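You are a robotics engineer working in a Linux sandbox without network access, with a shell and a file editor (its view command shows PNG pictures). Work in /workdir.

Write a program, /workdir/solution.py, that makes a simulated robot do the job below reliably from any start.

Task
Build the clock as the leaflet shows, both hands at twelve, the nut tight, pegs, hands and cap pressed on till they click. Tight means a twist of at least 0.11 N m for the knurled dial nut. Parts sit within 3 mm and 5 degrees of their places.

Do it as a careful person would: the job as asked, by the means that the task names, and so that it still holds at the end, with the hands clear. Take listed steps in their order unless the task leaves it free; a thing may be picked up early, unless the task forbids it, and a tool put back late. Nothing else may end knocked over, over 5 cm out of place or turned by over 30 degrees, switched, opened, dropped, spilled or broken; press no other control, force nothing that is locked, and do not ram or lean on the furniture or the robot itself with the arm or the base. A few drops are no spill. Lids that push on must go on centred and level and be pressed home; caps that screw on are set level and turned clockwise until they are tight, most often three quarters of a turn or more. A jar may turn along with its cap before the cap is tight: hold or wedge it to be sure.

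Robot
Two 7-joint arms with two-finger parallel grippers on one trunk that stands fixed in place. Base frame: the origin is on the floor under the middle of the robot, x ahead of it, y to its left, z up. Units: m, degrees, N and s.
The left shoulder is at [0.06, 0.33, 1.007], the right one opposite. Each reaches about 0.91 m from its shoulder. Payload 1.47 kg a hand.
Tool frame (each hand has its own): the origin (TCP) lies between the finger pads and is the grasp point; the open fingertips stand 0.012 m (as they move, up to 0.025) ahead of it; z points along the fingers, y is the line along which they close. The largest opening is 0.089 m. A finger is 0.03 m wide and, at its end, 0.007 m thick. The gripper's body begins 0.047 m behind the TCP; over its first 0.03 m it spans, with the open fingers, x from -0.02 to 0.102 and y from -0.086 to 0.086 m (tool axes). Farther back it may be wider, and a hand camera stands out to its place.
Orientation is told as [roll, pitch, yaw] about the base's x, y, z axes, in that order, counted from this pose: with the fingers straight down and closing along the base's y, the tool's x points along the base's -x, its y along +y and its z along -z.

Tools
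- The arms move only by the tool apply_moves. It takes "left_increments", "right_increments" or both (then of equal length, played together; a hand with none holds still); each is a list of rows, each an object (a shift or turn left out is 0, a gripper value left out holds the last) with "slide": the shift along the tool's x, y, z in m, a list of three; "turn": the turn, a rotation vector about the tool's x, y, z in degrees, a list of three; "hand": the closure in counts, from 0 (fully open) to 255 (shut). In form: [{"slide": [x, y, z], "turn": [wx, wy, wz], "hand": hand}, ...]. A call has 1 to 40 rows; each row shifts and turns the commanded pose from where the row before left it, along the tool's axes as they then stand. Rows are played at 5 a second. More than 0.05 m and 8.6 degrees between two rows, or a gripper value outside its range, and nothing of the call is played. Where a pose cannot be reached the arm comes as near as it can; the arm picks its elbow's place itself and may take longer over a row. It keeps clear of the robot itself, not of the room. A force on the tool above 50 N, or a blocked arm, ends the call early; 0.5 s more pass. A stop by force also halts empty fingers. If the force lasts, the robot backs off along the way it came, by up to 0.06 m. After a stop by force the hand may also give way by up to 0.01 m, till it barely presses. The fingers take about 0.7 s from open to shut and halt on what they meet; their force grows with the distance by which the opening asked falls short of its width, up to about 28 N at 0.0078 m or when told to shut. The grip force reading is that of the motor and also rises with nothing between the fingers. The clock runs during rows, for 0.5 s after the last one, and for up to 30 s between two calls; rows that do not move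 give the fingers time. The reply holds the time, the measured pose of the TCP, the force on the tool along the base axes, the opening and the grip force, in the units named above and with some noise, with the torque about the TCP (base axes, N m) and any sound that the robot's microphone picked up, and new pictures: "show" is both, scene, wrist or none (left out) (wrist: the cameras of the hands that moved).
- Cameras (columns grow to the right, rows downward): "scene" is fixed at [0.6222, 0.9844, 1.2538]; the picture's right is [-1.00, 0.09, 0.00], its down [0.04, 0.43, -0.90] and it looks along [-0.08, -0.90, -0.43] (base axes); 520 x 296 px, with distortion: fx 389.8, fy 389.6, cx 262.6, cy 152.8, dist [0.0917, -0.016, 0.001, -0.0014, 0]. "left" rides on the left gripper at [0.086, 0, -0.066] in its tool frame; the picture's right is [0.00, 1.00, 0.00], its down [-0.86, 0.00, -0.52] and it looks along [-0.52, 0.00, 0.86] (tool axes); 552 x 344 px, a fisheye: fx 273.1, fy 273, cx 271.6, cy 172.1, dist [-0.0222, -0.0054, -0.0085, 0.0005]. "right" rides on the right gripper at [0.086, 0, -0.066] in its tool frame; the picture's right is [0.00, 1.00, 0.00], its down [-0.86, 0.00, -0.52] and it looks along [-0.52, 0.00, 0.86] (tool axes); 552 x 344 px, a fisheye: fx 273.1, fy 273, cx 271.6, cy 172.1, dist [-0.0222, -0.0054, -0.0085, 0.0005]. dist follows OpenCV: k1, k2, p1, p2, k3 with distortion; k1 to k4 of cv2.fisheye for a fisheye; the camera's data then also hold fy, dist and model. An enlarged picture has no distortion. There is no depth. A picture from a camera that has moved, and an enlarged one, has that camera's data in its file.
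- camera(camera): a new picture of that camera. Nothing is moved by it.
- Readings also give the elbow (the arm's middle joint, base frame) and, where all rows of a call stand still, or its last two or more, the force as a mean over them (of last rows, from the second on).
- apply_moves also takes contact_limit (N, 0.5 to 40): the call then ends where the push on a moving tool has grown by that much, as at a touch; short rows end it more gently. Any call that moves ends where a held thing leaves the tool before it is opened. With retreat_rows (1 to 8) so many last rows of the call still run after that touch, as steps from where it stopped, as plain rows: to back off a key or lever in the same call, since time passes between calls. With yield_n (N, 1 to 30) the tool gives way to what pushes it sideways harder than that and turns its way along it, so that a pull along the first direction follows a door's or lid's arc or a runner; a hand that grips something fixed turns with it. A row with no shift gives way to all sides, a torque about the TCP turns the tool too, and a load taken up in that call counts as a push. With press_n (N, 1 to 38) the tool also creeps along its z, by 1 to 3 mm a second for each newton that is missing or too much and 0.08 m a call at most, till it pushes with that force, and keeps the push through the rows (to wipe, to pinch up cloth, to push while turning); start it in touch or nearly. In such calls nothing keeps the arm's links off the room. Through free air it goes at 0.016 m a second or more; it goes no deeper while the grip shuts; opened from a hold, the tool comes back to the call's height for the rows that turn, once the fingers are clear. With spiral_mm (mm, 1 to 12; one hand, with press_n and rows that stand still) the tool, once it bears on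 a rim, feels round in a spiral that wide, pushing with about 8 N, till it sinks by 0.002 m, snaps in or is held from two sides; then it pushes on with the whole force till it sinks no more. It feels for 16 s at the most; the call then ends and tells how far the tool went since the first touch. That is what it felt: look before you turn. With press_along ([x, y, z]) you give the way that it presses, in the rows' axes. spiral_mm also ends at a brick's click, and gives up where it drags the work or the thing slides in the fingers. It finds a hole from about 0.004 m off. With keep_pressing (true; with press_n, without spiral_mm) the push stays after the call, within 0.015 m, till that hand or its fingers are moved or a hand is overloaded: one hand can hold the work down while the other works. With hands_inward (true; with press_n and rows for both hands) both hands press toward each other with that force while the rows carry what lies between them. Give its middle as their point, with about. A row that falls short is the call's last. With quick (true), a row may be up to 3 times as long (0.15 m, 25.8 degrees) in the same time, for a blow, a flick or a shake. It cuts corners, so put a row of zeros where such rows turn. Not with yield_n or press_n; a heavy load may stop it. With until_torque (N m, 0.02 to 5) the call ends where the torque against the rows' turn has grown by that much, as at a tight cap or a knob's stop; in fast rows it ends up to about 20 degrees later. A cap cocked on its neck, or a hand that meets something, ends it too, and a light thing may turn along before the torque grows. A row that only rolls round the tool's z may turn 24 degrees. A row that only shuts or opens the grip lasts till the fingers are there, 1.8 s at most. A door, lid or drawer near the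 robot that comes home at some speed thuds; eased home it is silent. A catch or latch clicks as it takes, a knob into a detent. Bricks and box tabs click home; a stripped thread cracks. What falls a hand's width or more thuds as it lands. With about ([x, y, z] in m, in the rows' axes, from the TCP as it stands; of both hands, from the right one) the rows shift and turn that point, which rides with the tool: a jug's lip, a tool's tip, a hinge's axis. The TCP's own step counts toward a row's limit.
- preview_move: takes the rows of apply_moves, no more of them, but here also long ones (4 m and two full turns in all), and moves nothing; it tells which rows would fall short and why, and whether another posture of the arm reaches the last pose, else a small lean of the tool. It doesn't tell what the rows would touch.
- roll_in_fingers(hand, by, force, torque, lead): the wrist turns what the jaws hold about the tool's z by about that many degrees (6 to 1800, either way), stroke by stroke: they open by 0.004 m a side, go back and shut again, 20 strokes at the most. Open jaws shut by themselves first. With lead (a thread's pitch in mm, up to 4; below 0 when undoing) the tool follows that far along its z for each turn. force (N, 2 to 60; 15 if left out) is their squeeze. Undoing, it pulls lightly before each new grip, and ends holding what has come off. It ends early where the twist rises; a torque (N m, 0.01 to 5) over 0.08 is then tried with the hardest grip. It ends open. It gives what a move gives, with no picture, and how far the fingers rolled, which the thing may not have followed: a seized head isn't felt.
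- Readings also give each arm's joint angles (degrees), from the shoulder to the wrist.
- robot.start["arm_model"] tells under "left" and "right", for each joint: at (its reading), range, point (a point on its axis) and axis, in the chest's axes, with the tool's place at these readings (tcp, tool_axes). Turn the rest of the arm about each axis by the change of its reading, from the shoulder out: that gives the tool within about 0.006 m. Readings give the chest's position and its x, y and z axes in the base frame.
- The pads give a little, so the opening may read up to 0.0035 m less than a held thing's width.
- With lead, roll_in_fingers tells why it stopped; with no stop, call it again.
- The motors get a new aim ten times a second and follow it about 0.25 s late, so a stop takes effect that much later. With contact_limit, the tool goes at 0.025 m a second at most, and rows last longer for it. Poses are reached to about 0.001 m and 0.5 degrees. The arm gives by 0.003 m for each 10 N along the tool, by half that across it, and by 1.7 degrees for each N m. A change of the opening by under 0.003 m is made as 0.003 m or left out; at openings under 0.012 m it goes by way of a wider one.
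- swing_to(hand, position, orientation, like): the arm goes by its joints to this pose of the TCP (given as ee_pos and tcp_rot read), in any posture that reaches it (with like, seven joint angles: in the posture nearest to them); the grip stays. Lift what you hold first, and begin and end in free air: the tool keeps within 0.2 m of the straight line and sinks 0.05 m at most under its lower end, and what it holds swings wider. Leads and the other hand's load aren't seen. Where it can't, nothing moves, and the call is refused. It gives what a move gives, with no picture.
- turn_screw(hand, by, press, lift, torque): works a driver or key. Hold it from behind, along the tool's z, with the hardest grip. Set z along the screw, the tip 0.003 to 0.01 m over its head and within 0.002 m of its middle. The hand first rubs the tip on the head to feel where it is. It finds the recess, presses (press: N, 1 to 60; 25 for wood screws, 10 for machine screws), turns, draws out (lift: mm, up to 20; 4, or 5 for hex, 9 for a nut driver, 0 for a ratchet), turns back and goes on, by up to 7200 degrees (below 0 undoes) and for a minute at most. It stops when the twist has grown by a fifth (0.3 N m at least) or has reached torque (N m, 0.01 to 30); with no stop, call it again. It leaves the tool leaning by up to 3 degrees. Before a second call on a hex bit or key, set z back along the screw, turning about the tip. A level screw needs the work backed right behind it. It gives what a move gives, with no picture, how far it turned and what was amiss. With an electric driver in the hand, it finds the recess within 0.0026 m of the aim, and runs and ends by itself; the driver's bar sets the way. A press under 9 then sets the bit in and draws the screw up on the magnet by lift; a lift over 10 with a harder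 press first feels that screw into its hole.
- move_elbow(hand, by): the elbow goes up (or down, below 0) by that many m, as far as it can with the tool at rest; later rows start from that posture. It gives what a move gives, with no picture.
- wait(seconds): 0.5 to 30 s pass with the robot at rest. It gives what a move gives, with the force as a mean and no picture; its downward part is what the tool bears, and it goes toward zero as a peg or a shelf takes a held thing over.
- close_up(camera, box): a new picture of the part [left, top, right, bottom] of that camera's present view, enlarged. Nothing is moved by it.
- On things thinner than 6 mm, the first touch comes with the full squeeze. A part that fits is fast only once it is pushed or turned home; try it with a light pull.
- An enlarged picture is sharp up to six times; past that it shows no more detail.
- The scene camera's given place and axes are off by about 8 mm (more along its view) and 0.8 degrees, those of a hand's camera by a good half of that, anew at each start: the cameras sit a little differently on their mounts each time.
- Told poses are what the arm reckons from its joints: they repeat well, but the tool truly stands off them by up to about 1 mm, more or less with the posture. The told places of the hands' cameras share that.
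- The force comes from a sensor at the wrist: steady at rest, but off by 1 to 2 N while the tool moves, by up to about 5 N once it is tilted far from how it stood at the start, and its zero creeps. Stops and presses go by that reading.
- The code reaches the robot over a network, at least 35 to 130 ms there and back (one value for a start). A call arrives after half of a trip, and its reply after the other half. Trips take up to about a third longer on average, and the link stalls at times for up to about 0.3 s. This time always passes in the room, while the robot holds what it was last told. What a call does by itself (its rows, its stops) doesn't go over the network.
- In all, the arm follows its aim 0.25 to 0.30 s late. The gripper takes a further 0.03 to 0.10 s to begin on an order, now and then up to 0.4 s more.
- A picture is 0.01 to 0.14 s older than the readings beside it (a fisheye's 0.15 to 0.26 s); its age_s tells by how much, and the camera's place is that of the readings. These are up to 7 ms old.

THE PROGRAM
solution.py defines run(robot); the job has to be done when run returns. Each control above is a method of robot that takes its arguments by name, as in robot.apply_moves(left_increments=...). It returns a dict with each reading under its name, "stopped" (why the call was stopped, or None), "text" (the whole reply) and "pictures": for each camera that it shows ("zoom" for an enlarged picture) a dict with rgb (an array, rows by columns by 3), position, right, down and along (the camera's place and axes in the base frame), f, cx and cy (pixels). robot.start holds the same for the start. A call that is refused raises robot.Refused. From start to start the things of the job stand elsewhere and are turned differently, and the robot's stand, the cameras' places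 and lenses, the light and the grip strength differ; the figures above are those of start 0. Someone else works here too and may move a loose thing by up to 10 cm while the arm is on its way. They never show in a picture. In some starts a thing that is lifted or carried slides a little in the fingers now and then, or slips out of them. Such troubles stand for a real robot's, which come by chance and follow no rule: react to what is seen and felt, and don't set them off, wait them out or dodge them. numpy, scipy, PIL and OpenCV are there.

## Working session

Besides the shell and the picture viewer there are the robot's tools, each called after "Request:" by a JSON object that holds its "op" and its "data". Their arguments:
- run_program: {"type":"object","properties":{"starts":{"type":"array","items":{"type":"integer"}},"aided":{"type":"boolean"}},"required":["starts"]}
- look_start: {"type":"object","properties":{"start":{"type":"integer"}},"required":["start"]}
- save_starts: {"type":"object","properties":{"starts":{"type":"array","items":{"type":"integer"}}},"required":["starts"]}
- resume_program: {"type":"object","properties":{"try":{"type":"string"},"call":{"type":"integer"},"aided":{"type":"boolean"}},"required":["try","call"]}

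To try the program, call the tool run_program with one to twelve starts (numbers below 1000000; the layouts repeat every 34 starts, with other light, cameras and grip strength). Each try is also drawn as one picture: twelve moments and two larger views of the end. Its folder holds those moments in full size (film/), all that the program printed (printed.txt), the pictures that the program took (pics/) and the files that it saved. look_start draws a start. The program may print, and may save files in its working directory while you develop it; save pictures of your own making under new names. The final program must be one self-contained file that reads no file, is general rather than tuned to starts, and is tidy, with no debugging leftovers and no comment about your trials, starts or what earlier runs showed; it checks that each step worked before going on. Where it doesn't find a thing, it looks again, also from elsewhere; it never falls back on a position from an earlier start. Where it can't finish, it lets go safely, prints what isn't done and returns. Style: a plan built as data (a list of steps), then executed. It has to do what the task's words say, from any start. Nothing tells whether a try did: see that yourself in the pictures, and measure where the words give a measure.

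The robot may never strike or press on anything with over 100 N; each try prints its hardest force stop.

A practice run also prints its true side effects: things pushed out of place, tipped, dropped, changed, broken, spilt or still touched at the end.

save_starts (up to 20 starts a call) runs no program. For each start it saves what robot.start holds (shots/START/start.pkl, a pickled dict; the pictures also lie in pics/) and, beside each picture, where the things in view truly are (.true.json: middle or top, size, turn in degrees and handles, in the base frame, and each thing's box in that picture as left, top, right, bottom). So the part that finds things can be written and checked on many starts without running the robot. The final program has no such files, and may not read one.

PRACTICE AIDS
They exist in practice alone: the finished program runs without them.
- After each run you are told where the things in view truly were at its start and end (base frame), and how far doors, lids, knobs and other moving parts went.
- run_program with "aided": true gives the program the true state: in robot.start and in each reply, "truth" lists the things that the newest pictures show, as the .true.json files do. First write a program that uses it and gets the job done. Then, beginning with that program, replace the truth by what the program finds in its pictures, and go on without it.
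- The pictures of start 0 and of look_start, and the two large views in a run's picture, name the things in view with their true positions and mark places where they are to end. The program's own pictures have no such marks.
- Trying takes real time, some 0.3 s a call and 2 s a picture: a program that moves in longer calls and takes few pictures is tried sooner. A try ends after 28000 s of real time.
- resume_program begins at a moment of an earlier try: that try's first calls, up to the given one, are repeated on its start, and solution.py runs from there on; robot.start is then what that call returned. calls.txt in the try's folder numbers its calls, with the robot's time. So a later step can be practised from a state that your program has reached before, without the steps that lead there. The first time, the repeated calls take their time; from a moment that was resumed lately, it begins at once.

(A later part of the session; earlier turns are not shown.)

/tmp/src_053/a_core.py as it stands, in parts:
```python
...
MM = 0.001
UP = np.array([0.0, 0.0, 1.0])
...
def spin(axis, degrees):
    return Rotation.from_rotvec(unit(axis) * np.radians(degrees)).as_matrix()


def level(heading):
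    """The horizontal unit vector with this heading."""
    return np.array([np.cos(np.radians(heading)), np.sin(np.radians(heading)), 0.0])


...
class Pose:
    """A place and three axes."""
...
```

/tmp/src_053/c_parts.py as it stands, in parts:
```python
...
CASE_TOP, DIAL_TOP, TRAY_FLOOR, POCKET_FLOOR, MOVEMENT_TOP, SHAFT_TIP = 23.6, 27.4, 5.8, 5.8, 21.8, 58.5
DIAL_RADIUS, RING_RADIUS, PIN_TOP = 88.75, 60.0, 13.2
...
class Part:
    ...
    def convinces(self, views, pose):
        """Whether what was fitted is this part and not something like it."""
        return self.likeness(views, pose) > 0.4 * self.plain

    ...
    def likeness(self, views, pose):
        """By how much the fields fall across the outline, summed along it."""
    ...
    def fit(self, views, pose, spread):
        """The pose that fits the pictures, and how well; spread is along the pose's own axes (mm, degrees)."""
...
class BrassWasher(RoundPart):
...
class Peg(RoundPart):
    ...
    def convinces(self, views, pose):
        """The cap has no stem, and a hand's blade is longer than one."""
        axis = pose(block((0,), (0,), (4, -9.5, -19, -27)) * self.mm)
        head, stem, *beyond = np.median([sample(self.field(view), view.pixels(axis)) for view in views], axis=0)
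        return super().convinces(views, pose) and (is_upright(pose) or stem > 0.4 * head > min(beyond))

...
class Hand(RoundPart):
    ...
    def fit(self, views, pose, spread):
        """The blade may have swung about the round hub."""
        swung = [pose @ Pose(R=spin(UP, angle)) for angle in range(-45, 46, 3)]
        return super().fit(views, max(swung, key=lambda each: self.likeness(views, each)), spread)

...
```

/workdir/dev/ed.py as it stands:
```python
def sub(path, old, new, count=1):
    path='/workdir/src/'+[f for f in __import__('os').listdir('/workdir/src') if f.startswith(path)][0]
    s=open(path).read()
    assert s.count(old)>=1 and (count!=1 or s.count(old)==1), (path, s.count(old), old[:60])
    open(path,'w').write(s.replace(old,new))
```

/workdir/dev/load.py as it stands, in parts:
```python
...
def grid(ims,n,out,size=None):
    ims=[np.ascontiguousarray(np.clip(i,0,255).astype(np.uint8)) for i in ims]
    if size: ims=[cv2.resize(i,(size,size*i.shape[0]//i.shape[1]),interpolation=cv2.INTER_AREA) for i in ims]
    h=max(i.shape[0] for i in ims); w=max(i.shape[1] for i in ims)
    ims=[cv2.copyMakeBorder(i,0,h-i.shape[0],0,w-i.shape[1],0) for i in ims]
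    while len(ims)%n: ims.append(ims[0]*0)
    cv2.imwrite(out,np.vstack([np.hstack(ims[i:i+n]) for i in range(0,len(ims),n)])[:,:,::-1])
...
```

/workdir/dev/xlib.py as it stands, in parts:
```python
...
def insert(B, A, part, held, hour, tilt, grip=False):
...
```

```bash
cd /workdir && cat dev/drop.sh dev/build.py dev/ed.py dev/st.sh dev/lg.sh; ls dev; cat dev/drop*.py 2>/dev/null | head -80
```

```text
#!/bin/bash
# DROP=.. SEED=.. drop.sh [run:state]
(echo "DROP=(${DROP}); SEED=${SEED:-0}; NODROP_FIRST=${NDF:-True}"; cat /workdir/dev/x15.py) > /tmp/main_drop.py
MAIN=/tmp/main_drop.py python /workdir/dev/build.py "$@"
"""build.py [run:state ...]: dev build of solution.py; env LAST, TRIES, MAIN"""
import sys,glob,base64,zlib,pickle,re,os
sys.path.insert(0,'/workdir/dev'); os.chdir('/workdir')
from load import stream
parts=['dev/head.py']+sorted(glob.glob('src/*.py'))+['dev/rec.py','dev/hook.py']
text=''.join(open(f).read() for f in parts); states=[]
for a in sys.argv[1:]:
    r,k=a.split(':'); d='runs/'+r if os.path.isdir('runs/'+r) else glob.glob(f'runs/{r}*')[0]
    raw=open(f'{d}/state_{k}.pkl','rb').read()
    own,n=map(int,re.findall(r'\[(\d+) \d+s\] SAVED %s call (\d+)'%k,open(d+'/log.txt').read())[-1])
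    R=[c[2] for c in stream(d+'/calls.pkl')[:own+1] if 'left_ee_pos' in c[2]][-1]
    states.append((list(R['left_ee_pos'])+list(R['right_ee_pos'])+[R['time']/1000],base64.b64encode(zlib.compress(raw)).decode()))
    print('resume',d[5:],'call',n,'of',len(open(d+'/calls.txt').read().splitlines()))
text+='\nSKIP = %s'%os.environ.get('SKIP','()')+'\nSTATES = %r\nLAST = %s\nDEV_TRIES = %s\n'%(states,os.environ.get('LAST',99),os.environ.get('TRIES',3))+open(os.environ.get('MAIN','dev/main.py')).read()
compile(text,'solution.py','exec'); open('solution.py','w').write(text)
def sub(path, old, new, count=1):
    path='/workdir/src/'+[f for f in __import__('os').listdir('/workdir/src') if f.startswith(path)][0]
    s=open(path).read()
    assert s.count(old)>=1 and (count!=1 or s.count(old)==1), (path, s.count(old), old[:60])
    open(path,'w').write(s.replace(old,new))
#!/bin/bash
# st.sh run/start step : that step's log
awk -v a="===== $2 " 'index($0,"=====")>0{p=0} index($0,a){p=1} p' /workdir/runs/${1/\//_start}/log.txt | grep -v "  spot\|SAVED\|clock left\|clock right\|REFUSED" | sed 's/ [0-9]*s\]/]/' | cut -c1-${W:-110}
#!/bin/bash
# lg.sh run [from-step] : the log without spot lines
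d=$(ls -d /workdir/runs/$1* | head -1); [ -d /workdir/runs/$1 ] && d=/workdir/runs/$1
awk -v s="===== ${2:-} " 'BEGIN{p=(s=="=====  ")} index($0,s){p=1} p' $d/log.txt | grep -v "  spot\|SAVED" | cut -c1-${W:-170} | head -${3:-200}
_cal.py
base.py
build.py
cal1.py
cal2.pkl
cal2.py
cal3.py
cal4.pkl
cal4.py
cl.py
col1.py
col2.py
col3.py
dim1.py
dim2.py
drop.sh
e1.py
e2.py
e3.py
e4.py
e5.py
ed.py
f1.py
final.py
grid.py
head.py
hook.py
kin.py
lg.sh
load.py
main.py
mont.py
mv.py
mv1.py
p1.py
p2.py
pick.py
pos1.py
q1.py
q10.py
q11.py
q12.py
q13.py
q14.py
q15.py
q16.py
q17.py
q2.py
q3.py
q4.py
q5.py
q6.py
q7.py
q8.py
q9.py
rec.py
replay.py
s1.py
s2.py
s3.py
s4.py
sh.py
show1.py
show2.py
show3.py
show4.py
show5.py
st.sh
sz.py
t1.py
t2.py
tr.py
truth.py
x1.py
x10.py
x11.py
x12.py
x13.py
x14.py
x15.py
x16.py
x17.py
x18.py
x2.py
x3.py
x4.py
x5.py
x6.py
x7.py
x8.py
x9.py
xlib.py
y1.py
```

```bash
cd /workdir && cat dev/x15.py; echo ------; cat dev/x18.py; echo -----; cat dev/main.py; echo ----; cat dev/hook.py; ls runs/055_start102 | head -50
```

```text
def run(robot):
    job = restore(robot); B, first = job if job else (Bench(REC), 0)
    global TRIES
    TRIES = DEV_TRIES; take = Bench.take; now = {}
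    def dropping(self, part, grips):
        arm = take(self, part, grips)
        if now.pop('drop', False):
            rng = np.random.default_rng(int(abs(self.right.clock.p[1]) * 1e4) + now['i'] + SEED)
            arm.shift(rng.uniform(0.01, 0.06) * UP, step=0.02, rest=0)
            way = level(rng.uniform(0, 360))
            rows = arm.rows([arm.pose + (rng.uniform(0.02, 0.04) * way + 0.02 * UP)], 0.01, 8)
            rows[-2]['hand'] = arm.counts(arm.opening + 0.012); arm.play(rows); arm.jaws(0)
            raise Trouble('DROPPED')
        return arm
    Bench.take = dropping
    try:
        for i, (name, kind, *details) in list(enumerate(PLAN))[first:LAST]:
            if i in SKIP: continue
            log('=====', i, name, 'cpu %.0f' % time.process_time())
            if i > first: save((B, i), str(i))
            now.update(drop=i in DROP and not (job and i == first and NODROP_FIRST), i=i)
            step = kind(B, *details)
            if now['drop']:
                succeeds(REC, step.attempt, False); B.recover(); save((B, i), '%dd' % i)
            if not carry_out(REC, step): print('FAILED', i, name)
        for arm in B.arms: succeeds(REC, B.park, arm)
    except Exception:
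        log(traceback.format_exc()); print('CRASH', traceback.format_exc()[-300:])
------
def run(robot):
    B, first = restore(robot)
    part = KIND(B.mm)
    arm, pose, things = B.find(part); free = B.on_table(arm, B.tray('left') + [0.04, -0.05, 0]); free[2] = pose.p[2]; moved = False
    for tilt, push, back, sq in CASES:
      try:
        B.look_from(arm, pose.p, 0.2); v = arm.view(pose.p, 0.05)
        s = part.sightings([v], B.on_table(arm, pose.p), 0.03, [(pose.p[2] - arm.clock.p[2]) / B.mm], 1)
        if not s or s[0][1] < 0.6: arm, pose, things = B.find(part); moved = False
        else: pose = Pose(np.r_[s[0][0].p[:2], pose.p[2]])
        w = part.width * part.mm
        gs = [Grip(part, pose, pinch(pose.p - 3 * MM * UP, arm.bearing(pose.p) + t, tilt, w, back * MM), w, 6 * MM, abs(t) / 100) for t in range(-90, 91, 15)]
        g = gs[6] if moved else best_grip(arm, gs, things, -0.002); tool = g.tool(pose)
        B.travel(arm, tool + 0.02 * UP, opening=g.opening); arm.settle(tool + 0.012 * UP, 0.4 * MM, 3)
        h = arm.lower(tool, 3, 3 * MM); z0 = arm.pose.p[2]; f0 = arm.force[2]
        if push: arm.shift(arm.give(push), step=MM)
        off = (arm.pose.p - tool.p) @ unit(np.cross(tool.R[:, 1], -UP))
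        with suppress(Trouble): arm.jaws(sq * w, rest=4)
        f2 = arm.force; z1 = arm.pose.p[2]; w1 = arm.opening; s = arm.squeeze
        with suppress(Trouble): arm.rise(0.03); arm.shift(0.04 * tool.R[:, 1], rest=3)
        v = arm.hand_view(g.held.p, 0.025); show(v, [], 'hand')
        lk = part.likeness([v], g.held + 3 * MM * (tool.R.T @ -UP))
        print(tilt, push, back, sq, 'off %.1f' % (off * 1000), 'h %.1f' % (h * 1000), f0, f2[2], 'dz %.1f w %.1f %.1f' % ((z1 - z0) * 1000, (w1 - w) * 1000, (arm.opening - w) * 1000), s, arm.squeeze, 'like %.0f' % lk)
        v = arm.view(pose.p, 0.03); left = part.fit_at_rest([v], pose)[1] > 0.5 if part.soft else arm.opening < 0.015
        if not left and (lk > 3 or not part.soft):
            pose = Pose(free); tool = g.tool(pose); moved = True
            arm.move(tool + 0.03 * UP, step=0.01); arm.lower(tool, 3, 3 * MM)
        B.release(arm)
      except Exception as e:
        print(tilt, push, repr(e)[:80]); succeeds(REC, B.recover); succeeds(REC, B.recover)
-----
def run(robot):
    job = restore(robot); B, first = job if job else (Bench(REC), 0)
    global TRIES
    TRIES = DEV_TRIES; ok = True; t0 = time.time()
    try:
        for i, (name, kind, *details) in list(enumerate(PLAN))[first:LAST]:
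            if i in SKIP: continue
            log('=====', i, name, 'cpu %.0f' % time.process_time())
            if i > first: save((B, i), str(i))
            if not carry_out(REC, kind(B, *details)): print('FAILED', i, name); ok = False; break
        if ok and LAST < len(PLAN): save((B, LAST), str(LAST))
        else:
            for arm in B.arms: succeeds(REC, B.park, arm)
            if ok: print('built')
    except Exception:
        log(traceback.format_exc()); print('CRASH', traceback.format_exc()[-300:])
----


def save(job, name):
    with open('state_%s.pkl' % name, 'wb') as f: pickle.dump((REC.n + REC.n0, job), f)
    log('SAVED', name, 'call', REC.n + REC.n0)
def restore(robot):
    global REC
    if not STATES or robot.start.get('time', 1) < 0.5:
        REC = Recorder(robot); REC.n0 = 0; return None
    REC = Recorder(robot)
    R = robot.start if 'left_ee_pos' in robot.start else REC.wait(seconds=0.5)
    STATE = min(STATES, key=lambda s: np.linalg.norm(np.r_[R['left_ee_pos'], R['right_ee_pos'], R['time'] / 1000] - s[0]))[1]
    n, job = pickle.loads(zlib.decompress(base64.b64decode(STATE))); REC.n0 = n
    job[0].__dict__.setdefault('dial', None)
    return job
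def mm3(v): return (np.round(np.asarray(v) * 1000, 1) + 0.0).tolist()
def note(arm, what, reply=None):
    log(what, 'p', mm3(arm.pose.p), 'F', arm.force.tolist(), 'w %.1f' % (arm.opening * 1000), *([[l.split('; the commanded')[0][:170] for l in said(reply) if not l.startswith('stops so')]] if reply else []))
def show(view, groups=(), name=None):
    """draws outlines over a view and saves it"""
    im = np.clip(view.rgb, 0, 255).astype(np.uint8).copy()
    for pieces in groups:
        ends, sh, n = outline(view, pieces, 4.0)
        for p in view.pixels(between(pieces, ends, sh)):
            x, y = np.round(p).astype(int)
            if 0 < x < im.shape[1] and 0 <= y < im.shape[0]: im[y, x] = 255; im[y, x - 1] = 0
    cv2.imwrite('d%04d_%s.jpg' % (REC.n + REC.n0, name), im[:, :, ::-1], [cv2.IMWRITE_JPEG_QUALITY, 92])
def posed(part, pose): return [pose(part.mm * p) for p in part.pieces]
def pstr(pose): return mm3(pose.p), np.round(Rotation.from_matrix(pose.R).as_rotvec(degrees=True), 1).tolist()
_TR = []
def trace(*a): _TR.append(':'.join(str(float(x)).rstrip('0').rstrip('.') for x in a))
def traced():
    s = ' '.join(_TR); _TR.clear(); return s
calls.pkl
calls.txt
d0202_inspect.jpg
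d0215_hand.jpg
d0230_hand.jpg
d0246_hand.jpg
d0264_hand.jpg
d0281_hand.jpg
d0298_hand.jpg
d0314_hand.jpg
d0333_hand.jpg
d0354_hand.jpg
d0370_hand.jpg
d0388_hand.jpg
d0404_hand.jpg
d0423_hand.jpg
d0441_hand.jpg
d0459_hand.jpg
d0478_hand.jpg
film
film.png
log.txt
pics
printed.txt
solution.py
```

```bash
cd /workdir && grep -h "sits" runs/053_start*/log.txt | head -0; for r in runs/053_start*; do awk '/===== /{s=$0; sub(/.*===== /,"",s); split(s,a," "); k=a[1]} /\] sits/{if(k>=18||k==3||k==4) printf "%s:%s/%s ", k, $(NF-1), $NF} END{print ""}' $r/log.txt; done; echo; for r in runs/053_start*; do awk '/===== /{s=$0; sub(/.*===== /,"",s); split(s,a," "); k=a[1]} /\] sits/{if(k>=6&&k<18) printf "%s ", $NF} END{print ""}' $r/log.txt; done
```

```text
3:0.85/63.8 4:1.0/26.3 4:1.0/21.1 18:1.0/11.1 19:1.0/8.4 19:1.0/16.9 20:0.98/72.6 21:0.95/94.0 22:1.0/7.5 
3:0.83/46.5 4:0.33/28.8 4:1.0/19.1 18:1.0/9.0 19:0.86/10.2 20:1.0/59.3 21:1.0/72.9 22:1.0/15.3 
3:0.83/59.6 4:0.49/36.1 4:1.0/28.0 18:1.0/8.8 19:0.98/9.9 20:0.87/58.2 21:0.95/83.6 22:1.0/13.8 
3:0.84/60.2 4:1.0/22.7 4:1.0/22.5 18:1.0/11.7 19:0.99/10.3 20:0.96/56.4 21:0.97/59.9 22:1.0/4.3 
3:0.83/50.7 4:0.19/29.7 4:1.0/19.8 18:1.0/10.8 19:1.0/10.6 20:0.99/60.4 21:0.97/73.7 22:1.0/16.6 
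3:0.84/48.3 4:1.0/31.5 4:1.0/31.6 18:1.0/11.3 19:0.99/13.4 20:0.95/59.6 21:1.0/77.4 22:1.0/9.9 
3:0.82/38.6 4:0.19/29.5 4:1.0/24.6 18:1.0/10.8 19:0.99/19.2 20:0.78/35.2 21:0.97/68.7 22:1.0/-0.5 
3:0.83/56.0 4:0.39/36.0 4:1.0/27.6 18:1.0/8.1 19:1.0/11.6 20:0.89/60.2 21:0.98/74.3 22:1.0/17.9 
3:0.82/42.3 4:1.0/25.7 4:1.0/25.5 18:1.0/8.1 19:0.92/5.0 20:1.0/58.6 21:1.0/69.7 22:1.0/15.5 
3:0.84/51.8 4:1.0/26.6 4:1.0/24.2 18:1.0/8.4 19:0.92/13.5 20:0.98/49.8 21:0.97/63.0 22:1.0/9.6 
3:0.83/44.5 4:1.0/24.9 4:1.0/24.4 18:1.0/14.3 19:0.98/15.7 20:0.75/32.1 21:0.93/75.7 22:1.0/12.2 
3:0.83/60.9 4:0.38/45.2 4:1.0/33.5 18:1.0/3.7 19:1.0/3.5 19:0.93/4.8 20:0.94/48.5 21:0.98/74.2 22:1.0/14.9 

30.8 27.6 28.0 20.0 31.6 30.0 28.4 27.9 28.9 28.8 29.8 0.0 30.4 
23.6 24.2 24.4 24.6 27.7 27.1 26.4 27.0 26.8 26.2 26.9 27.5 
23.0 17.9 18.8 19.1 28.0 27.9 26.1 25.5 27.2 26.7 26.8 0.0 28.1 
28.3 28.4 27.7 24.1 25.2 29.7 28.6 27.0 0.0 27.2 27.7 27.5 29.0 30.0 
27.2 2.8 3.0 25.8 25.6 24.8 2.6 25.5 27.8 0.0 26.3 23.9 0.0 0.0 25.4 25.6 24.8 25.9 27.3 0.0 28.3 
16.3 16.7 0.3 20.0 17.2 29.6 28.2 27.2 27.0 0.0 25.6 27.0 28.0 29.2 
27.3 26.5 24.0 27.4 29.0 28.9 27.9 26.0 0.0 28.0 24.9 0.0 28.4 29.9 
25.9 27.0 26.3 23.6 25.4 23.3 23.4 0.0 23.9 24.5 0.0 0.0 0.0 24.7 0.0 24.1 24.8 
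26.4 1.9 22.2 2.4 26.3 22.9 0.0 0.0 27.8 27.9 25.4 24.7 26.6 26.4 26.2 0.0 0.0 0.0 0.0 0.0 27.9 
21.5 20.3 17.4 20.1 26.3 24.8 22.3 24.3 21.9 22.8 25.3 25.9 
29.7 27.0 29.1 28.8 31.0 30.1 0.0 28.4 0.0 28.5 28.3 28.9 30.3 0.0 30.3 
29.6 29.3 24.9 1.3 27.6 26.8 32.0 31.5 30.8 30.9 30.9 29.7 30.6 31.9 
```

```bash
cd /workdir && cat dev/pick.py; python dev/pick.py 5 200 053/74:22:sits 053/77:22:sits 053/80:22:sits 053/83:22:sits 053/85:22:sits 054/86:22:sits 054/87:22:sits 054/102:22:sits 054/103:22:sits 054/104:22:sits
```

```text
"""pick.py cols size run:step:word[:index] ... -> v/a.png"""
import sys,re; sys.path.insert(0,'/workdir/dev')
from load import *
ims=[]
for a in sys.argv[3:]:
    run,step,word,*ix=a.split(':'); d=rundir(run.replace('/','_start'))
    marks=[(int(m.group(2)),int(m.group(1))) for m in re.finditer(r'\[(\d+) \d+s\] ===== (\d+)',open(d+'/log.txt').read())]+[(99,10**6)]
    j=[k for k,_ in marks].index(int(step)); lo,hi=marks[j][1],marks[j+1][1]
    fs=[f for f in sorted(glob.glob(d+'/d[0-9]*%s.jpg'%word)) if lo<int(os.path.basename(f)[1:5])<=hi]
    f=fs[int(ix[0]) if ix else 0]
    im=cv2.imread(f)[:,:,::-1].copy(); cv2.putText(im,run+' '+os.path.basename(f)[1:-4],(4,22),0,0.8,(255,255,0),2); ims.append(im)
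grid(ims,int(sys.argv[1]),'/workdir/v/a.png',int(sys.argv[2]))
```

View /workdir/v/a.png

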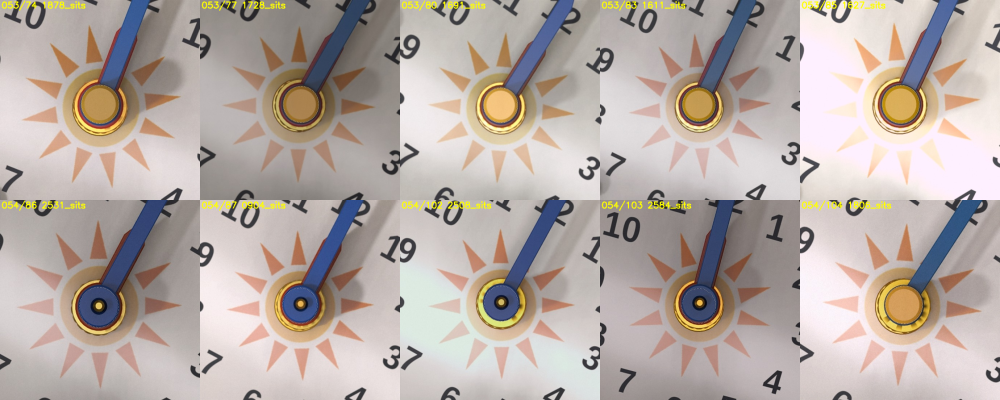

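```bash
cd /workdir && cat runs/055_start102/printed.txt | head -20; python - <<'E'
import sys,glob; sys.path.insert(0,'dev')
from load import *
ims=[cv2.imread(f)[:,:,::-1].copy() for f in sorted(glob.glob('runs/055_start102/d*_hand.jpg'))[:10]]
grid(ims,5,'v/a.png',200)
E
```

```text
52 0 -1.8 0.8 off 0.7 h 3.1 0.4 3.4 dz 1.6 w -6.2 -3.5 1.5 0.1 like -1
52 0 -1.8 0.8 off -0.5 h 3.0 0.6 4.3 dz 2.4 w -2.4 -4.5 4.5 0.0 like 8
52 0 -1.8 0.915 off 0.0 h 3.0 1.1 3.6 dz 0.5 w -1.1 -2.1 2.8 0.0 like 1
52 3 -1.8 0.8 off -1.7 h 2.9 0.6 6.0 dz 0.1 w -1.1 -5.2 8.4 0.1 like 9
52 0 0 0.8 off 0.0 h 2.9 0.5 5.2 dz 3.0 w -3.1 -5.2 4.9 0.0 like 7
42 0 -1 0.8 off -0.3 h 3.2 0.5 5.3 dz 2.9 w -2.4 -5.2 4.8 0.1 like 8
42 0 -1 0.85 off -0.1 h 3.4 0.5 3.6 dz 1.8 w -2.1 -4.1 3.8 0.1 like 7
30 0 0 0.8 off 0.1 h 3.0 0.3 0.4 dz 0.2 w -0.1 -0.1 13.9 14.1 like 25
30 3 0 0.8 off -0.4 h 7.8 0.7 5.8 dz 0.1 w -3.8 -4.5 1.9 0.0 like -2
15 0 2 0.8 off 0.0 h 7.6 0.2 0.9 dz 0.3 w -4.1 -4.5 0.5 0.0 like -2
15 3 2 0.8 off -0.2 h 7.8 0.6 4.5 dz 0.5 w -3.8 -4.1 1.2 0.1 like 0
0 0 15 0.8 off 0.3 h 7.8 0.4 1.1 dz 0.4 w -4.1 -4.1 0.4 0.1 like -2
0 3 15 0.8 off 0.1 h 7.9 0.8 5.2 dz 0.1 w -5.2 -5.2 1.0 0.1 like -0
0 0 15 0.915 off 0.3 h 7.6 0.8 1.6 dz 0.3 w -2.1 -2.1 0.5 0.1 like -3
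60 0 -1.8 0.8 off -0.4 h 7.7 1.0 0.8 dz 0.0 w -5.2 -5.2 0.0 0.1 like -0
60 0 -1.8 0.7 off 0.3 h 7.5 1.7 1.3 dz 0.3 w -6.9 -6.9 0.8 0.1 like -1
```

View /workdir/v/a.png

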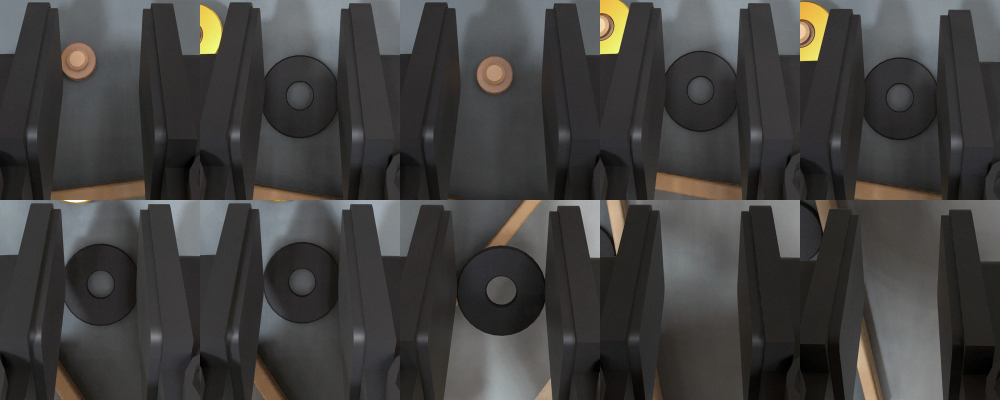

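```bash
cd /workdir && cat dev/q15.py; cat dev/replay.py; dev/st.sh 054/86 18 | head -30; dev/st.sh 054/103 4 | grep -n "inspect\|TROUBLE" | head -20;  dev/st.sh 054/107 4 | grep "inspect\|TROUBLE" | head -20
```

```text
"""q15.py step run...: replays the inspections of a step"""
import sys,time; sys.path.insert(0,'/workdir/dev')
from replay import *
step=int(sys.argv[1]); holes=[]
g['log']=lambda *a: holes.append(a[0].split()[-1]) if 'cap hole' in a[0] else None
for d in sorted(sum([glob.glob('/workdir/runs/%s*'%p) for p in sys.argv[2:]],[])):
    run=os.path.basename(d)
    if not os.path.exists(d+'/state_%d.pkl'%step): continue
    B,F=bench(run,step); C=F.C; k=None; part=PLAN[step][1](B,*PLAN[step][2:]).part; n=0
    for l in open(d+'/log.txt'):
        m=re.search(r'===== (\d+)',l)
        if m: k=int(m.group(1))
        if k==step and '] inspect' in l and n<4:
            n+=1; i=int(l[1:].split()[0]); ix=[j for j in range(i-14,i+1) if C[j][0]=='close_up'][-3:]
            av=[view_at(B,C,j) for j in ix]; arm=av[0][0]; views=[v for _,v in av]
            spot=np.array(eval(re.search(r'\((\[.*?\])',l).group(1)))/1000; holes.clear(); t=time.time()
            S=part.sightings(views,B.on_table(arm,spot),0.025,B.rests_at(arm,part,spot),3)[:1]
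            print(run,i,'was',' '.join(l.split()[-3:]),'now',[(round(angle_between(p.R[:,2],UP)),round((np.vstack(part.solid(p))[:,2].min()-arm.clock.p[2])/B.mm,1).item(),round(float(q),2),round(float(part.likeness(views,p)),1)) for p,q in S],holes[:3],'%.1fs'%(time.time()-t))
"""replay recorded replies from a saved state"""
import sys,re; sys.path.insert(0,'/workdir/dev')
from load import *
g=program(); globals().update({k:v for k,v in g.items() if k!='__name__'})
np.set_printoptions(precision=2,suppress=True,linewidth=190)
mm3=lambda v: np.round(np.asarray(v)*1000,1).tolist()
pstr=lambda pose:(mm3(pose.p), np.round(Rotation.from_matrix(pose.R).as_rotvec(degrees=True), 1).tolist())
g.update(trace=lambda *a:None,traced=lambda:"",log=lambda *a:None,show=lambda *a:None,keep=lambda *a,**k:None,mm3=mm3,pstr=pstr)
class End(Exception): pass
class Fake:
    class Refused(Exception): pass
    def __init__(s,C,i): s.C=C; s.i=i; s.start=C[0][2]
    def __getattr__(s,name):
        if name.startswith('__'): raise AttributeError(name)
        def call(**kw):
            s.i+=1
            if s.i>=len(s.C) or s.C[s.i][0]!=name: raise End(s.i)
            r=dict(s.C[s.i][2]); r['pictures']={c:dict(p,rgb=rgb(p)) for c,p in r['pictures'].items() if c=='zoom'}
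            return r
        return call
def bench(run,k):
    d=rundir(run); own=int(re.findall(r'\[(\d+) \d+s\] SAVED %s call'%k,open(d+'/log.txt').read())[-1])
    F=Fake(calls(d),own); sys.modules['sol']._rec=lambda:F
    B=pickle.load(open(f'{d}/state_{k}.pkl','rb'))[1][0]
    B.__dict__.setdefault('dial', None)
    for a in B.arms: a.__dict__.setdefault('shades',dict(PALETTE))
    return B,F
def view_at(B,C,i):
    """the view of the close_up that is call i"""
    name,kw,r=C[i]; arm=getattr(B,kw['camera']); p=r['pictures']['zoom']; p=dict(p,rgb=rgb(p))
    arm.read([c[2] for c in C[:i+1] if 'left_ee_pos' in c[2]][-1])
    return arm,View(p,told_pose(p).nudged(arm.mount_error),arm.grey,[(arm.pose,arm.opening)],arm.shades)
JET=cv2.applyColorMap(np.arange(256,dtype=np.uint8)[None],cv2.COLORMAP_JET)[0,:,::-1].tolist()
def topview(pose,part,things,tool=None,opening=0,size=400):
    im=np.zeros((size,size,3),np.uint8); px=lambda P:np.round(size/2-(P-pose.p)[...,[1,0]]*size/0.08).astype(np.int32)
    z0=np.vstack(part.solid(pose))[:,2].min()
    for P in things[np.argsort(things[:,2])]:
        h=(P[2]-z0)*1000; c=JET[int(np.clip(h*9,0,255))]
        cv2.rectangle(im,px(P)-3,px(P)+3,c,-1)
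    for s in part.solid(pose): cv2.polylines(im,[cv2.convexHull(px(s))],True,(255,255,255),1)
    if tool is not None:
        for b in finger_boxes(opening)[[0,3]]: cv2.polylines(im,[cv2.convexHull(px(tool(block(*b.T))))],True,(255,0,255),1)
    return im
[738] ===== 18 put the brass washer on the shaft cpu 34
[754] inspect brass washer ([510.7, 419.4, 764.6], [-0.2, 0.0, -0.2]) tilt 0 1.0 34.6
[757] close [0.2, 0.0, 0.0] 1.0 w 22.4 cost 0.00 ([-12.4, 0.0, 23.2], [167.5, 16.7, 52.9])
[760] picked [0.4, 0.0, 0.4] w 23.1 [-0.1  0.1 -1.2] 27.7
[761] weight [-0.1  0.2  0.4]
[765] TROUBLE DROPPED
[782] inspect brass washer ([516.4, 408.4, 761.0], [1.6, -0.1, 0.6]) tilt 2 0.33 13.0
[806] inspect brass washer ([516.1, 409.6, 755.5], [0.4, 0.2, 1.8]) tilt 0 0.38 11.1
[843] inspect brass washer ([712.1, -376.9, 762.0], [-0.1, 2.0, -0.7]) tilt 2 0.97 30.2
[860] inspect brass washer ([712.0, -376.5, 762.0], [-0.7, 0.5, 0.4]) tilt 1 0.89 30.1
[871] inspect brass washer ([533.1, -186.1, 753.9], [-0.1, -0.2, 14.2]) tilt 0 0.3 1.1
[893] inspect brass washer ([533.5, -133.6, 746.5], [0.3, -0.0, -1.0]) tilt 0 0.48 3.1
[904] inspect brass washer ([725.6, -143.2, 759.7], [0.9, -0.5, 1.7]) tilt 1 0.73 7.7
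[915] inspect brass washer ([649.0, -242.1, 746.3], [-0.2, 0.1, 0.6]) tilt 0 0.47 2.8
[952] inspect brass washer ([516.2, 409.8, 755.8], [0.3, 0.1, 0.8]) tilt 0 0.38 11.2
[952] TROUBLE no brass washer is found
[962] sits ([0.0, 0.0, 0.0], [0.0, 0.0, 0.0]) 0.0 -1.4
[989] inspect brass washer ([516.3, 409.0, 758.3], [0.9, 0.3, 2.8]) tilt 1 0.34 12.0
[1026] inspect brass washer ([712.0, -376.9, 761.9], [1.1, 1.2, 0.3]) tilt 2 0.93 30.1
[1043] inspect brass washer ([712.0, -377.1, 761.7], [1.9, 1.1, -0.5]) tilt 2 0.93 30.4
[1054] inspect brass washer ([533.1, -186.1, 751.2], [0.2, 0.1, 7.2]) tilt 0 0.3 1.0
[1076] inspect brass washer ([533.5, -133.6, 746.7], [0.1, -0.1, -0.1]) tilt 0 0.5 3.0
[1087] inspect brass washer ([725.9, -143.1, 759.1], [0.1, -0.1, -1.2]) tilt 0 0.71 8.3
[1098] inspect brass washer ([649.0, -242.6, 757.1], [-0.4, 0.7, -2.0]) tilt 1 0.54 -0.0
[1135] inspect brass washer ([516.1, 409.7, 755.5], [0.3, 0.2, 0.1]) tilt 0 0.36 11.2
[1135] TROUBLE no brass washer is found
[1145] sits ([0.0, 0.0, 0.0], [0.0, 0.0, 0.0]) 0.0 -1.5
[1172] inspect brass washer ([516.1, 408.7, 760.6], [1.9, 0.3, 3.0]) tilt 2 0.34 12.8
[1209] inspect brass washer ([712.1, -376.9, 761.5], [0.4, 1.3, 0.3]) tilt 1 0.94 30.2
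[1226] inspect brass washer ([711.8, -377.3, 761.7], [2.5, -0.5, 1.0]) tilt 3 0.82 29.9
2:[184] inspect rubber washer ([477.1, 321.5, 748.7], [-1.1, 0.1, 0.5]) tilt 1 0.66 14.7
6:[195] TROUBLE DROPPED
7:[224] inspect rubber washer ([481.9, 308.3, 747.4], [0.1, 0.3, -0.2]) tilt 0 0.44 26.3
8:[238] inspect rubber washer ([482.0, 308.4, 749.6], [0.9, 0.9, -0.6]) tilt 1 0.49 25.2
9:[361] inspect rubber washer ([649.3, -60.5, 750.9], [-0.4, -0.5, 1.4]) tilt 1 0.15 5.4
10:[372] inspect rubber washer ([756.3, -465.1, 739.7], [-0.4, 0.0, 0.5]) tilt 0 0.32 3.4
11:[383] inspect rubber washer ([559.7, -661.9, 739.7], [1.3, -0.1, -0.0]) tilt 1 0.24 6.9
12:[399] inspect rubber washer ([481.9, 308.7, 749.8], [2.0, 1.4, 0.6]) tilt 2 0.49 25.4
13:[416] inspect rubber washer ([481.8, 308.3, 748.0], [0.5, 0.2, 2.7]) tilt 1 0.47 25.8
14:[467] inspect rubber washer ([588.6, -34.7, 748.7], [-0.1, -0.6, -0.8]) tilt 1 0.14 5.0
15:[467] TROUBLE no rubber washer is found
17:[491] inspect rubber washer ([482.1, 308.6, 747.6], [0.6, 0.3, 0.9]) tilt 1 0.47 25.4
18:[505] inspect rubber washer ([482.2, 308.6, 749.8], [1.4, 0.9, 0.8]) tilt 2 0.47 24.8
19:[603] inspect rubber washer ([699.1, 384.3, 755.8], [0.0, -0.0, -0.6]) tilt 0 0.02 2.5
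20:[627] inspect rubber washer ([555.1, -651.4, 745.4], [-0.2, 0.1, -0.1]) tilt 0 0.1 5.3
21:[665] inspect rubber washer ([481.8, 308.6, 749.1], [1.0, 1.0, 1.8]) tilt 1 0.49 25.5
22:[679] inspect rubber washer ([482.1, 308.6, 749.2], [1.0, 1.0, 0.2]) tilt 1 0.48 25.5
23:[755] TROUBLE no rubber washer is found
25:[779] inspect rubber washer ([482.1, 308.4, 749.3], [0.9, 0.9, 0.8]) tilt 1 0.48 25.4
26:[793] inspect rubber washer ([481.9, 308.3, 747.3], [0.1, 0.3, 1.9]) tilt 0 0.47 26.2
[294] inspect rubber washer ([568.8, 273.1, 758.1], [1.0, -0.1, -0.5]) tilt 1 0.89 14.4
[306] TROUBLE DROPPED
[323] inspect rubber washer ([566.9, 283.0, 753.2], [-1.9, 0.7, 3.9]) tilt 2 0.41 19.8
[336] inspect rubber washer ([566.7, 282.6, 754.0], [-3.4, 0.5, 0.8]) tilt 3 0.41 19.3
[359] inspect rubber washer ([566.7, 282.6, 754.0], [-3.5, 0.1, 0.5]) tilt 4 0.41 19.4
[370] inspect rubber washer ([569.9, 355.0, 744.0], [1.0, 0.5, 2.3]) tilt 1 0.33 5.7
[415] inspect rubber washer ([812.5, 306.8, 760.9], [-0.2, 0.3, 0.6]) tilt 0 0.14 12.1
[437] inspect rubber washer ([816.3, 226.0, 745.0], [0.0, -0.5, -5.5]) tilt 0 0.12 11.2
[461] inspect rubber washer ([620.2, -289.2, 748.4], [0.0, -0.1, 1.4]) tilt 0 0.21 4.9
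[477] inspect rubber washer ([566.6, 282.7, 754.2], [-3.3, 0.4, -2.3]) tilt 3 0.39 19.2
[494] inspect rubber washer ([566.7, 283.4, 755.5], [-3.1, 0.4, -1.9]) tilt 3 0.4 20.7
[514] inspect rubber washer ([566.6, 283.2, 755.4], [-3.1, 0.0, 2.9]) tilt 3 0.4 21.8
[535] inspect rubber washer ([566.6, 282.7, 754.1], [-3.5, 0.3, 2.1]) tilt 3 0.39 19.5
[535] TROUBLE no rubber washer is found
[573] inspect rubber washer ([566.5, 283.5, 755.9], [-3.2, 0.1, 0.3]) tilt 3 0.36 20.2
[584] inspect rubber washer ([569.8, 355.4, 743.9], [0.7, -0.1, 1.3]) tilt 1 0.34 4.8
[606] inspect rubber washer ([815.1, 222.9, 749.5], [0.2, -0.2, 3.8]) tilt 0 0.13 12.1
[651] inspect rubber washer ([812.4, 307.3, 761.6], [-0.2, 0.3, 1.1]) tilt 0 0.12 11.8
[697] inspect rubber washer ([744.0, -444.2, 746.8], [-0.8, 0.3, -0.3]) tilt 1 0.35 3.2
[713] inspect rubber washer ([566.7, 282.7, 754.0], [-3.4, 0.4, 0.1]) tilt 3 0.37 19.9
```

```bash
cd /workdir && cp -r src /tmp/src_pre056 && python - <<'E'
import sys; sys.path.insert(0,'dev')
from ed import sub
sub('c','''class RubberWasher(RoundPart):
    name, radius, height, rests, contrast = "rubber washer", 12.0, 1.8, (PIN_TOP, TRAY_FLOOR, 0.0), 0.12
    side, soft = "left", True
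''','''class Washer(RoundPart):
    side, rests = "left", (PIN_TOP, TRAY_FLOOR, 0.0)

    def tipping(self, pose):
        return 0

    def fit_at_rest(self, views, pose):
        """It may lean on something."""
        flat, quality = super().fit_at_rest(views, pose)
        if len(views) == 1 or quality > 0.6 or not self.convinces(views, flat):
            return flat, quality
        leaning = [Pose(flat.p + rise * MM * UP, spin(level(heading), slope))
                   for heading, slope, rise in product(range(0, 360, 30), (20, 40), (-2, 2))]
        guess = max(leaning, key=lambda each: self.likeness(views, each))
        return max((flat, quality), self.fit(views, guess, (3, 3, 3, 15, 15, 0)), key=lambda fit: fit[1])


class RubberWasher(Washer):
    name, radius, height, contrast, soft = "rubber washer", 12.0, 1.8, 0.12, True
''')
sub('c','''class BrassWasher(RoundPart):
    name, radius, height, rests = "brass washer", 9.9, 1.6, (PIN_TOP, TRAY_FLOOR, 0.0)
    side, plain = "left", 28.0
''','''class BrassWasher(Washer):
    name, radius, height, plain = "brass washer", 9.9, 1.6, 28.0
''')
E
sed -i 's/and n<4:/and n<int(os.environ.get("N",4)):/' dev/q15.py
N=9 python dev/q15.py 18 054_start86 054_start107; N=7 python dev/q15.py 4 054_start103 054_start107; python dev/pick.py 3 300 054/86:18:inspect:1 054/103:4:inspect:1 054/107:4:inspect:1
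```

```text
054_start107 1798 was 1 1.0 41.2 now [(1, 12.6, 1.0, 41.2)] [] 0.1s
054_start107 1827 was 1 1.0 35.8 now [(1, 4.4, 1.0, 35.8)] [] 0.1s
054_start107 1897 was 0 0.56 4.8 now [(0, 9.2, 0.56, 4.8)] [] 0.1s
054_start107 1909 was 0 0.75 4.1 now [(0, 26.3, 0.75, 4.1)] [] 0.0s
054_start107 1953 was 0 0.98 43.5 now [(0, 10.1, 0.98, 43.5)] [] 0.1s
054_start107 1980 was 0 0.56 5.9 now [(0, 9.6, 0.57, 5.8)] [] 0.1s
054_start107 1991 was 0 0.56 5.0 now [(0, 9.2, 0.56, 5.0)] [] 0.1s
054_start107 2002 was 0 0.22 13.6 now [(26, 9.7, 0.23, 15.1)] [] 0.3s
054_start107 2013 was 0 0.57 5.4 now [(0, 9.0, 0.56, 5.4)] [] 0.1s
054_start86 754 was 0 1.0 34.6 now [(0, 13.0, 1.0, 34.6)] [] 0.1s
054_start86 782 was 2 0.33 13.0 now [(38, 4.5, 0.95, 17.9)] [] 0.4s
054_start86 806 was 0 0.38 11.1 now [(38, 4.3, 0.95, 17.5)] [] 0.3s
054_start86 843 was 2 0.97 30.2 now [(2, 9.6, 0.97, 30.2)] [] 0.1s
054_start86 860 was 1 0.89 30.1 now [(1, 9.8, 0.89, 30.1)] [] 0.1s
054_start86 871 was 0 0.3 1.1 now [(0, 5.0, 0.05, 1.0)] [] 0.0s
054_start86 893 was 0 0.48 3.1 now [(0, -3.9, 0.48, 3.1)] [] 0.0s
054_start86 904 was 1 0.73 7.7 now [(1, 7.7, 0.72, 7.7)] [] 0.1s
054_start86 915 was 0 0.47 2.8 now [(0, 5.9, 0.39, 0.3)] [] 0.0s
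054_start103 184 was 1 0.66 14.7 now [(1, 6.1, 0.67, 14.7)] [] 0.1s
054_start103 224 was 0 0.44 26.3 now [(30, 4.1, 0.85, 26.5)] [] 0.4s
054_start103 238 was 1 0.49 25.2 now [(30, 4.1, 0.9, 26.8)] [] 0.4s
054_start103 361 was 1 0.15 5.4 now [(17, 19.5, 0.2, 8.6)] [] 0.2s
054_start103 372 was 0 0.32 3.4 now [] [] 0.0s
054_start103 383 was 1 0.24 6.9 now [(57, -11.2, 0.21, 16.2)] [] 0.4s
054_start103 399 was 2 0.49 25.4 now [(28, 3.8, 0.87, 28.6)] [] 0.4s
054_start107 294 was 1 0.89 14.4 now [(1, 12.3, 0.89, 14.4)] [] 0.2s
054_start107 323 was 2 0.41 19.8 now [(36, 4.1, 0.86, 29.8)] [] 0.4s
054_start107 336 was 3 0.41 19.3 now [(37, 4.0, 0.9, 28.5)] [] 0.4s
054_start107 359 was 4 0.41 19.4 now [(37, 4.1, 0.92, 28.7)] [] 0.4s
054_start107 370 was 1 0.33 5.7 now [(1, 14.6, 0.16, 2.4)] [] 0.1s
054_start107 415 was 0 0.14 12.1 now [(54, -3.5, 0.22, 12.3)] [] 0.4s
054_start107 437 was 0 0.12 11.2 now [(30, 3.4, 0.18, 11.8)] [] 0.4s
```

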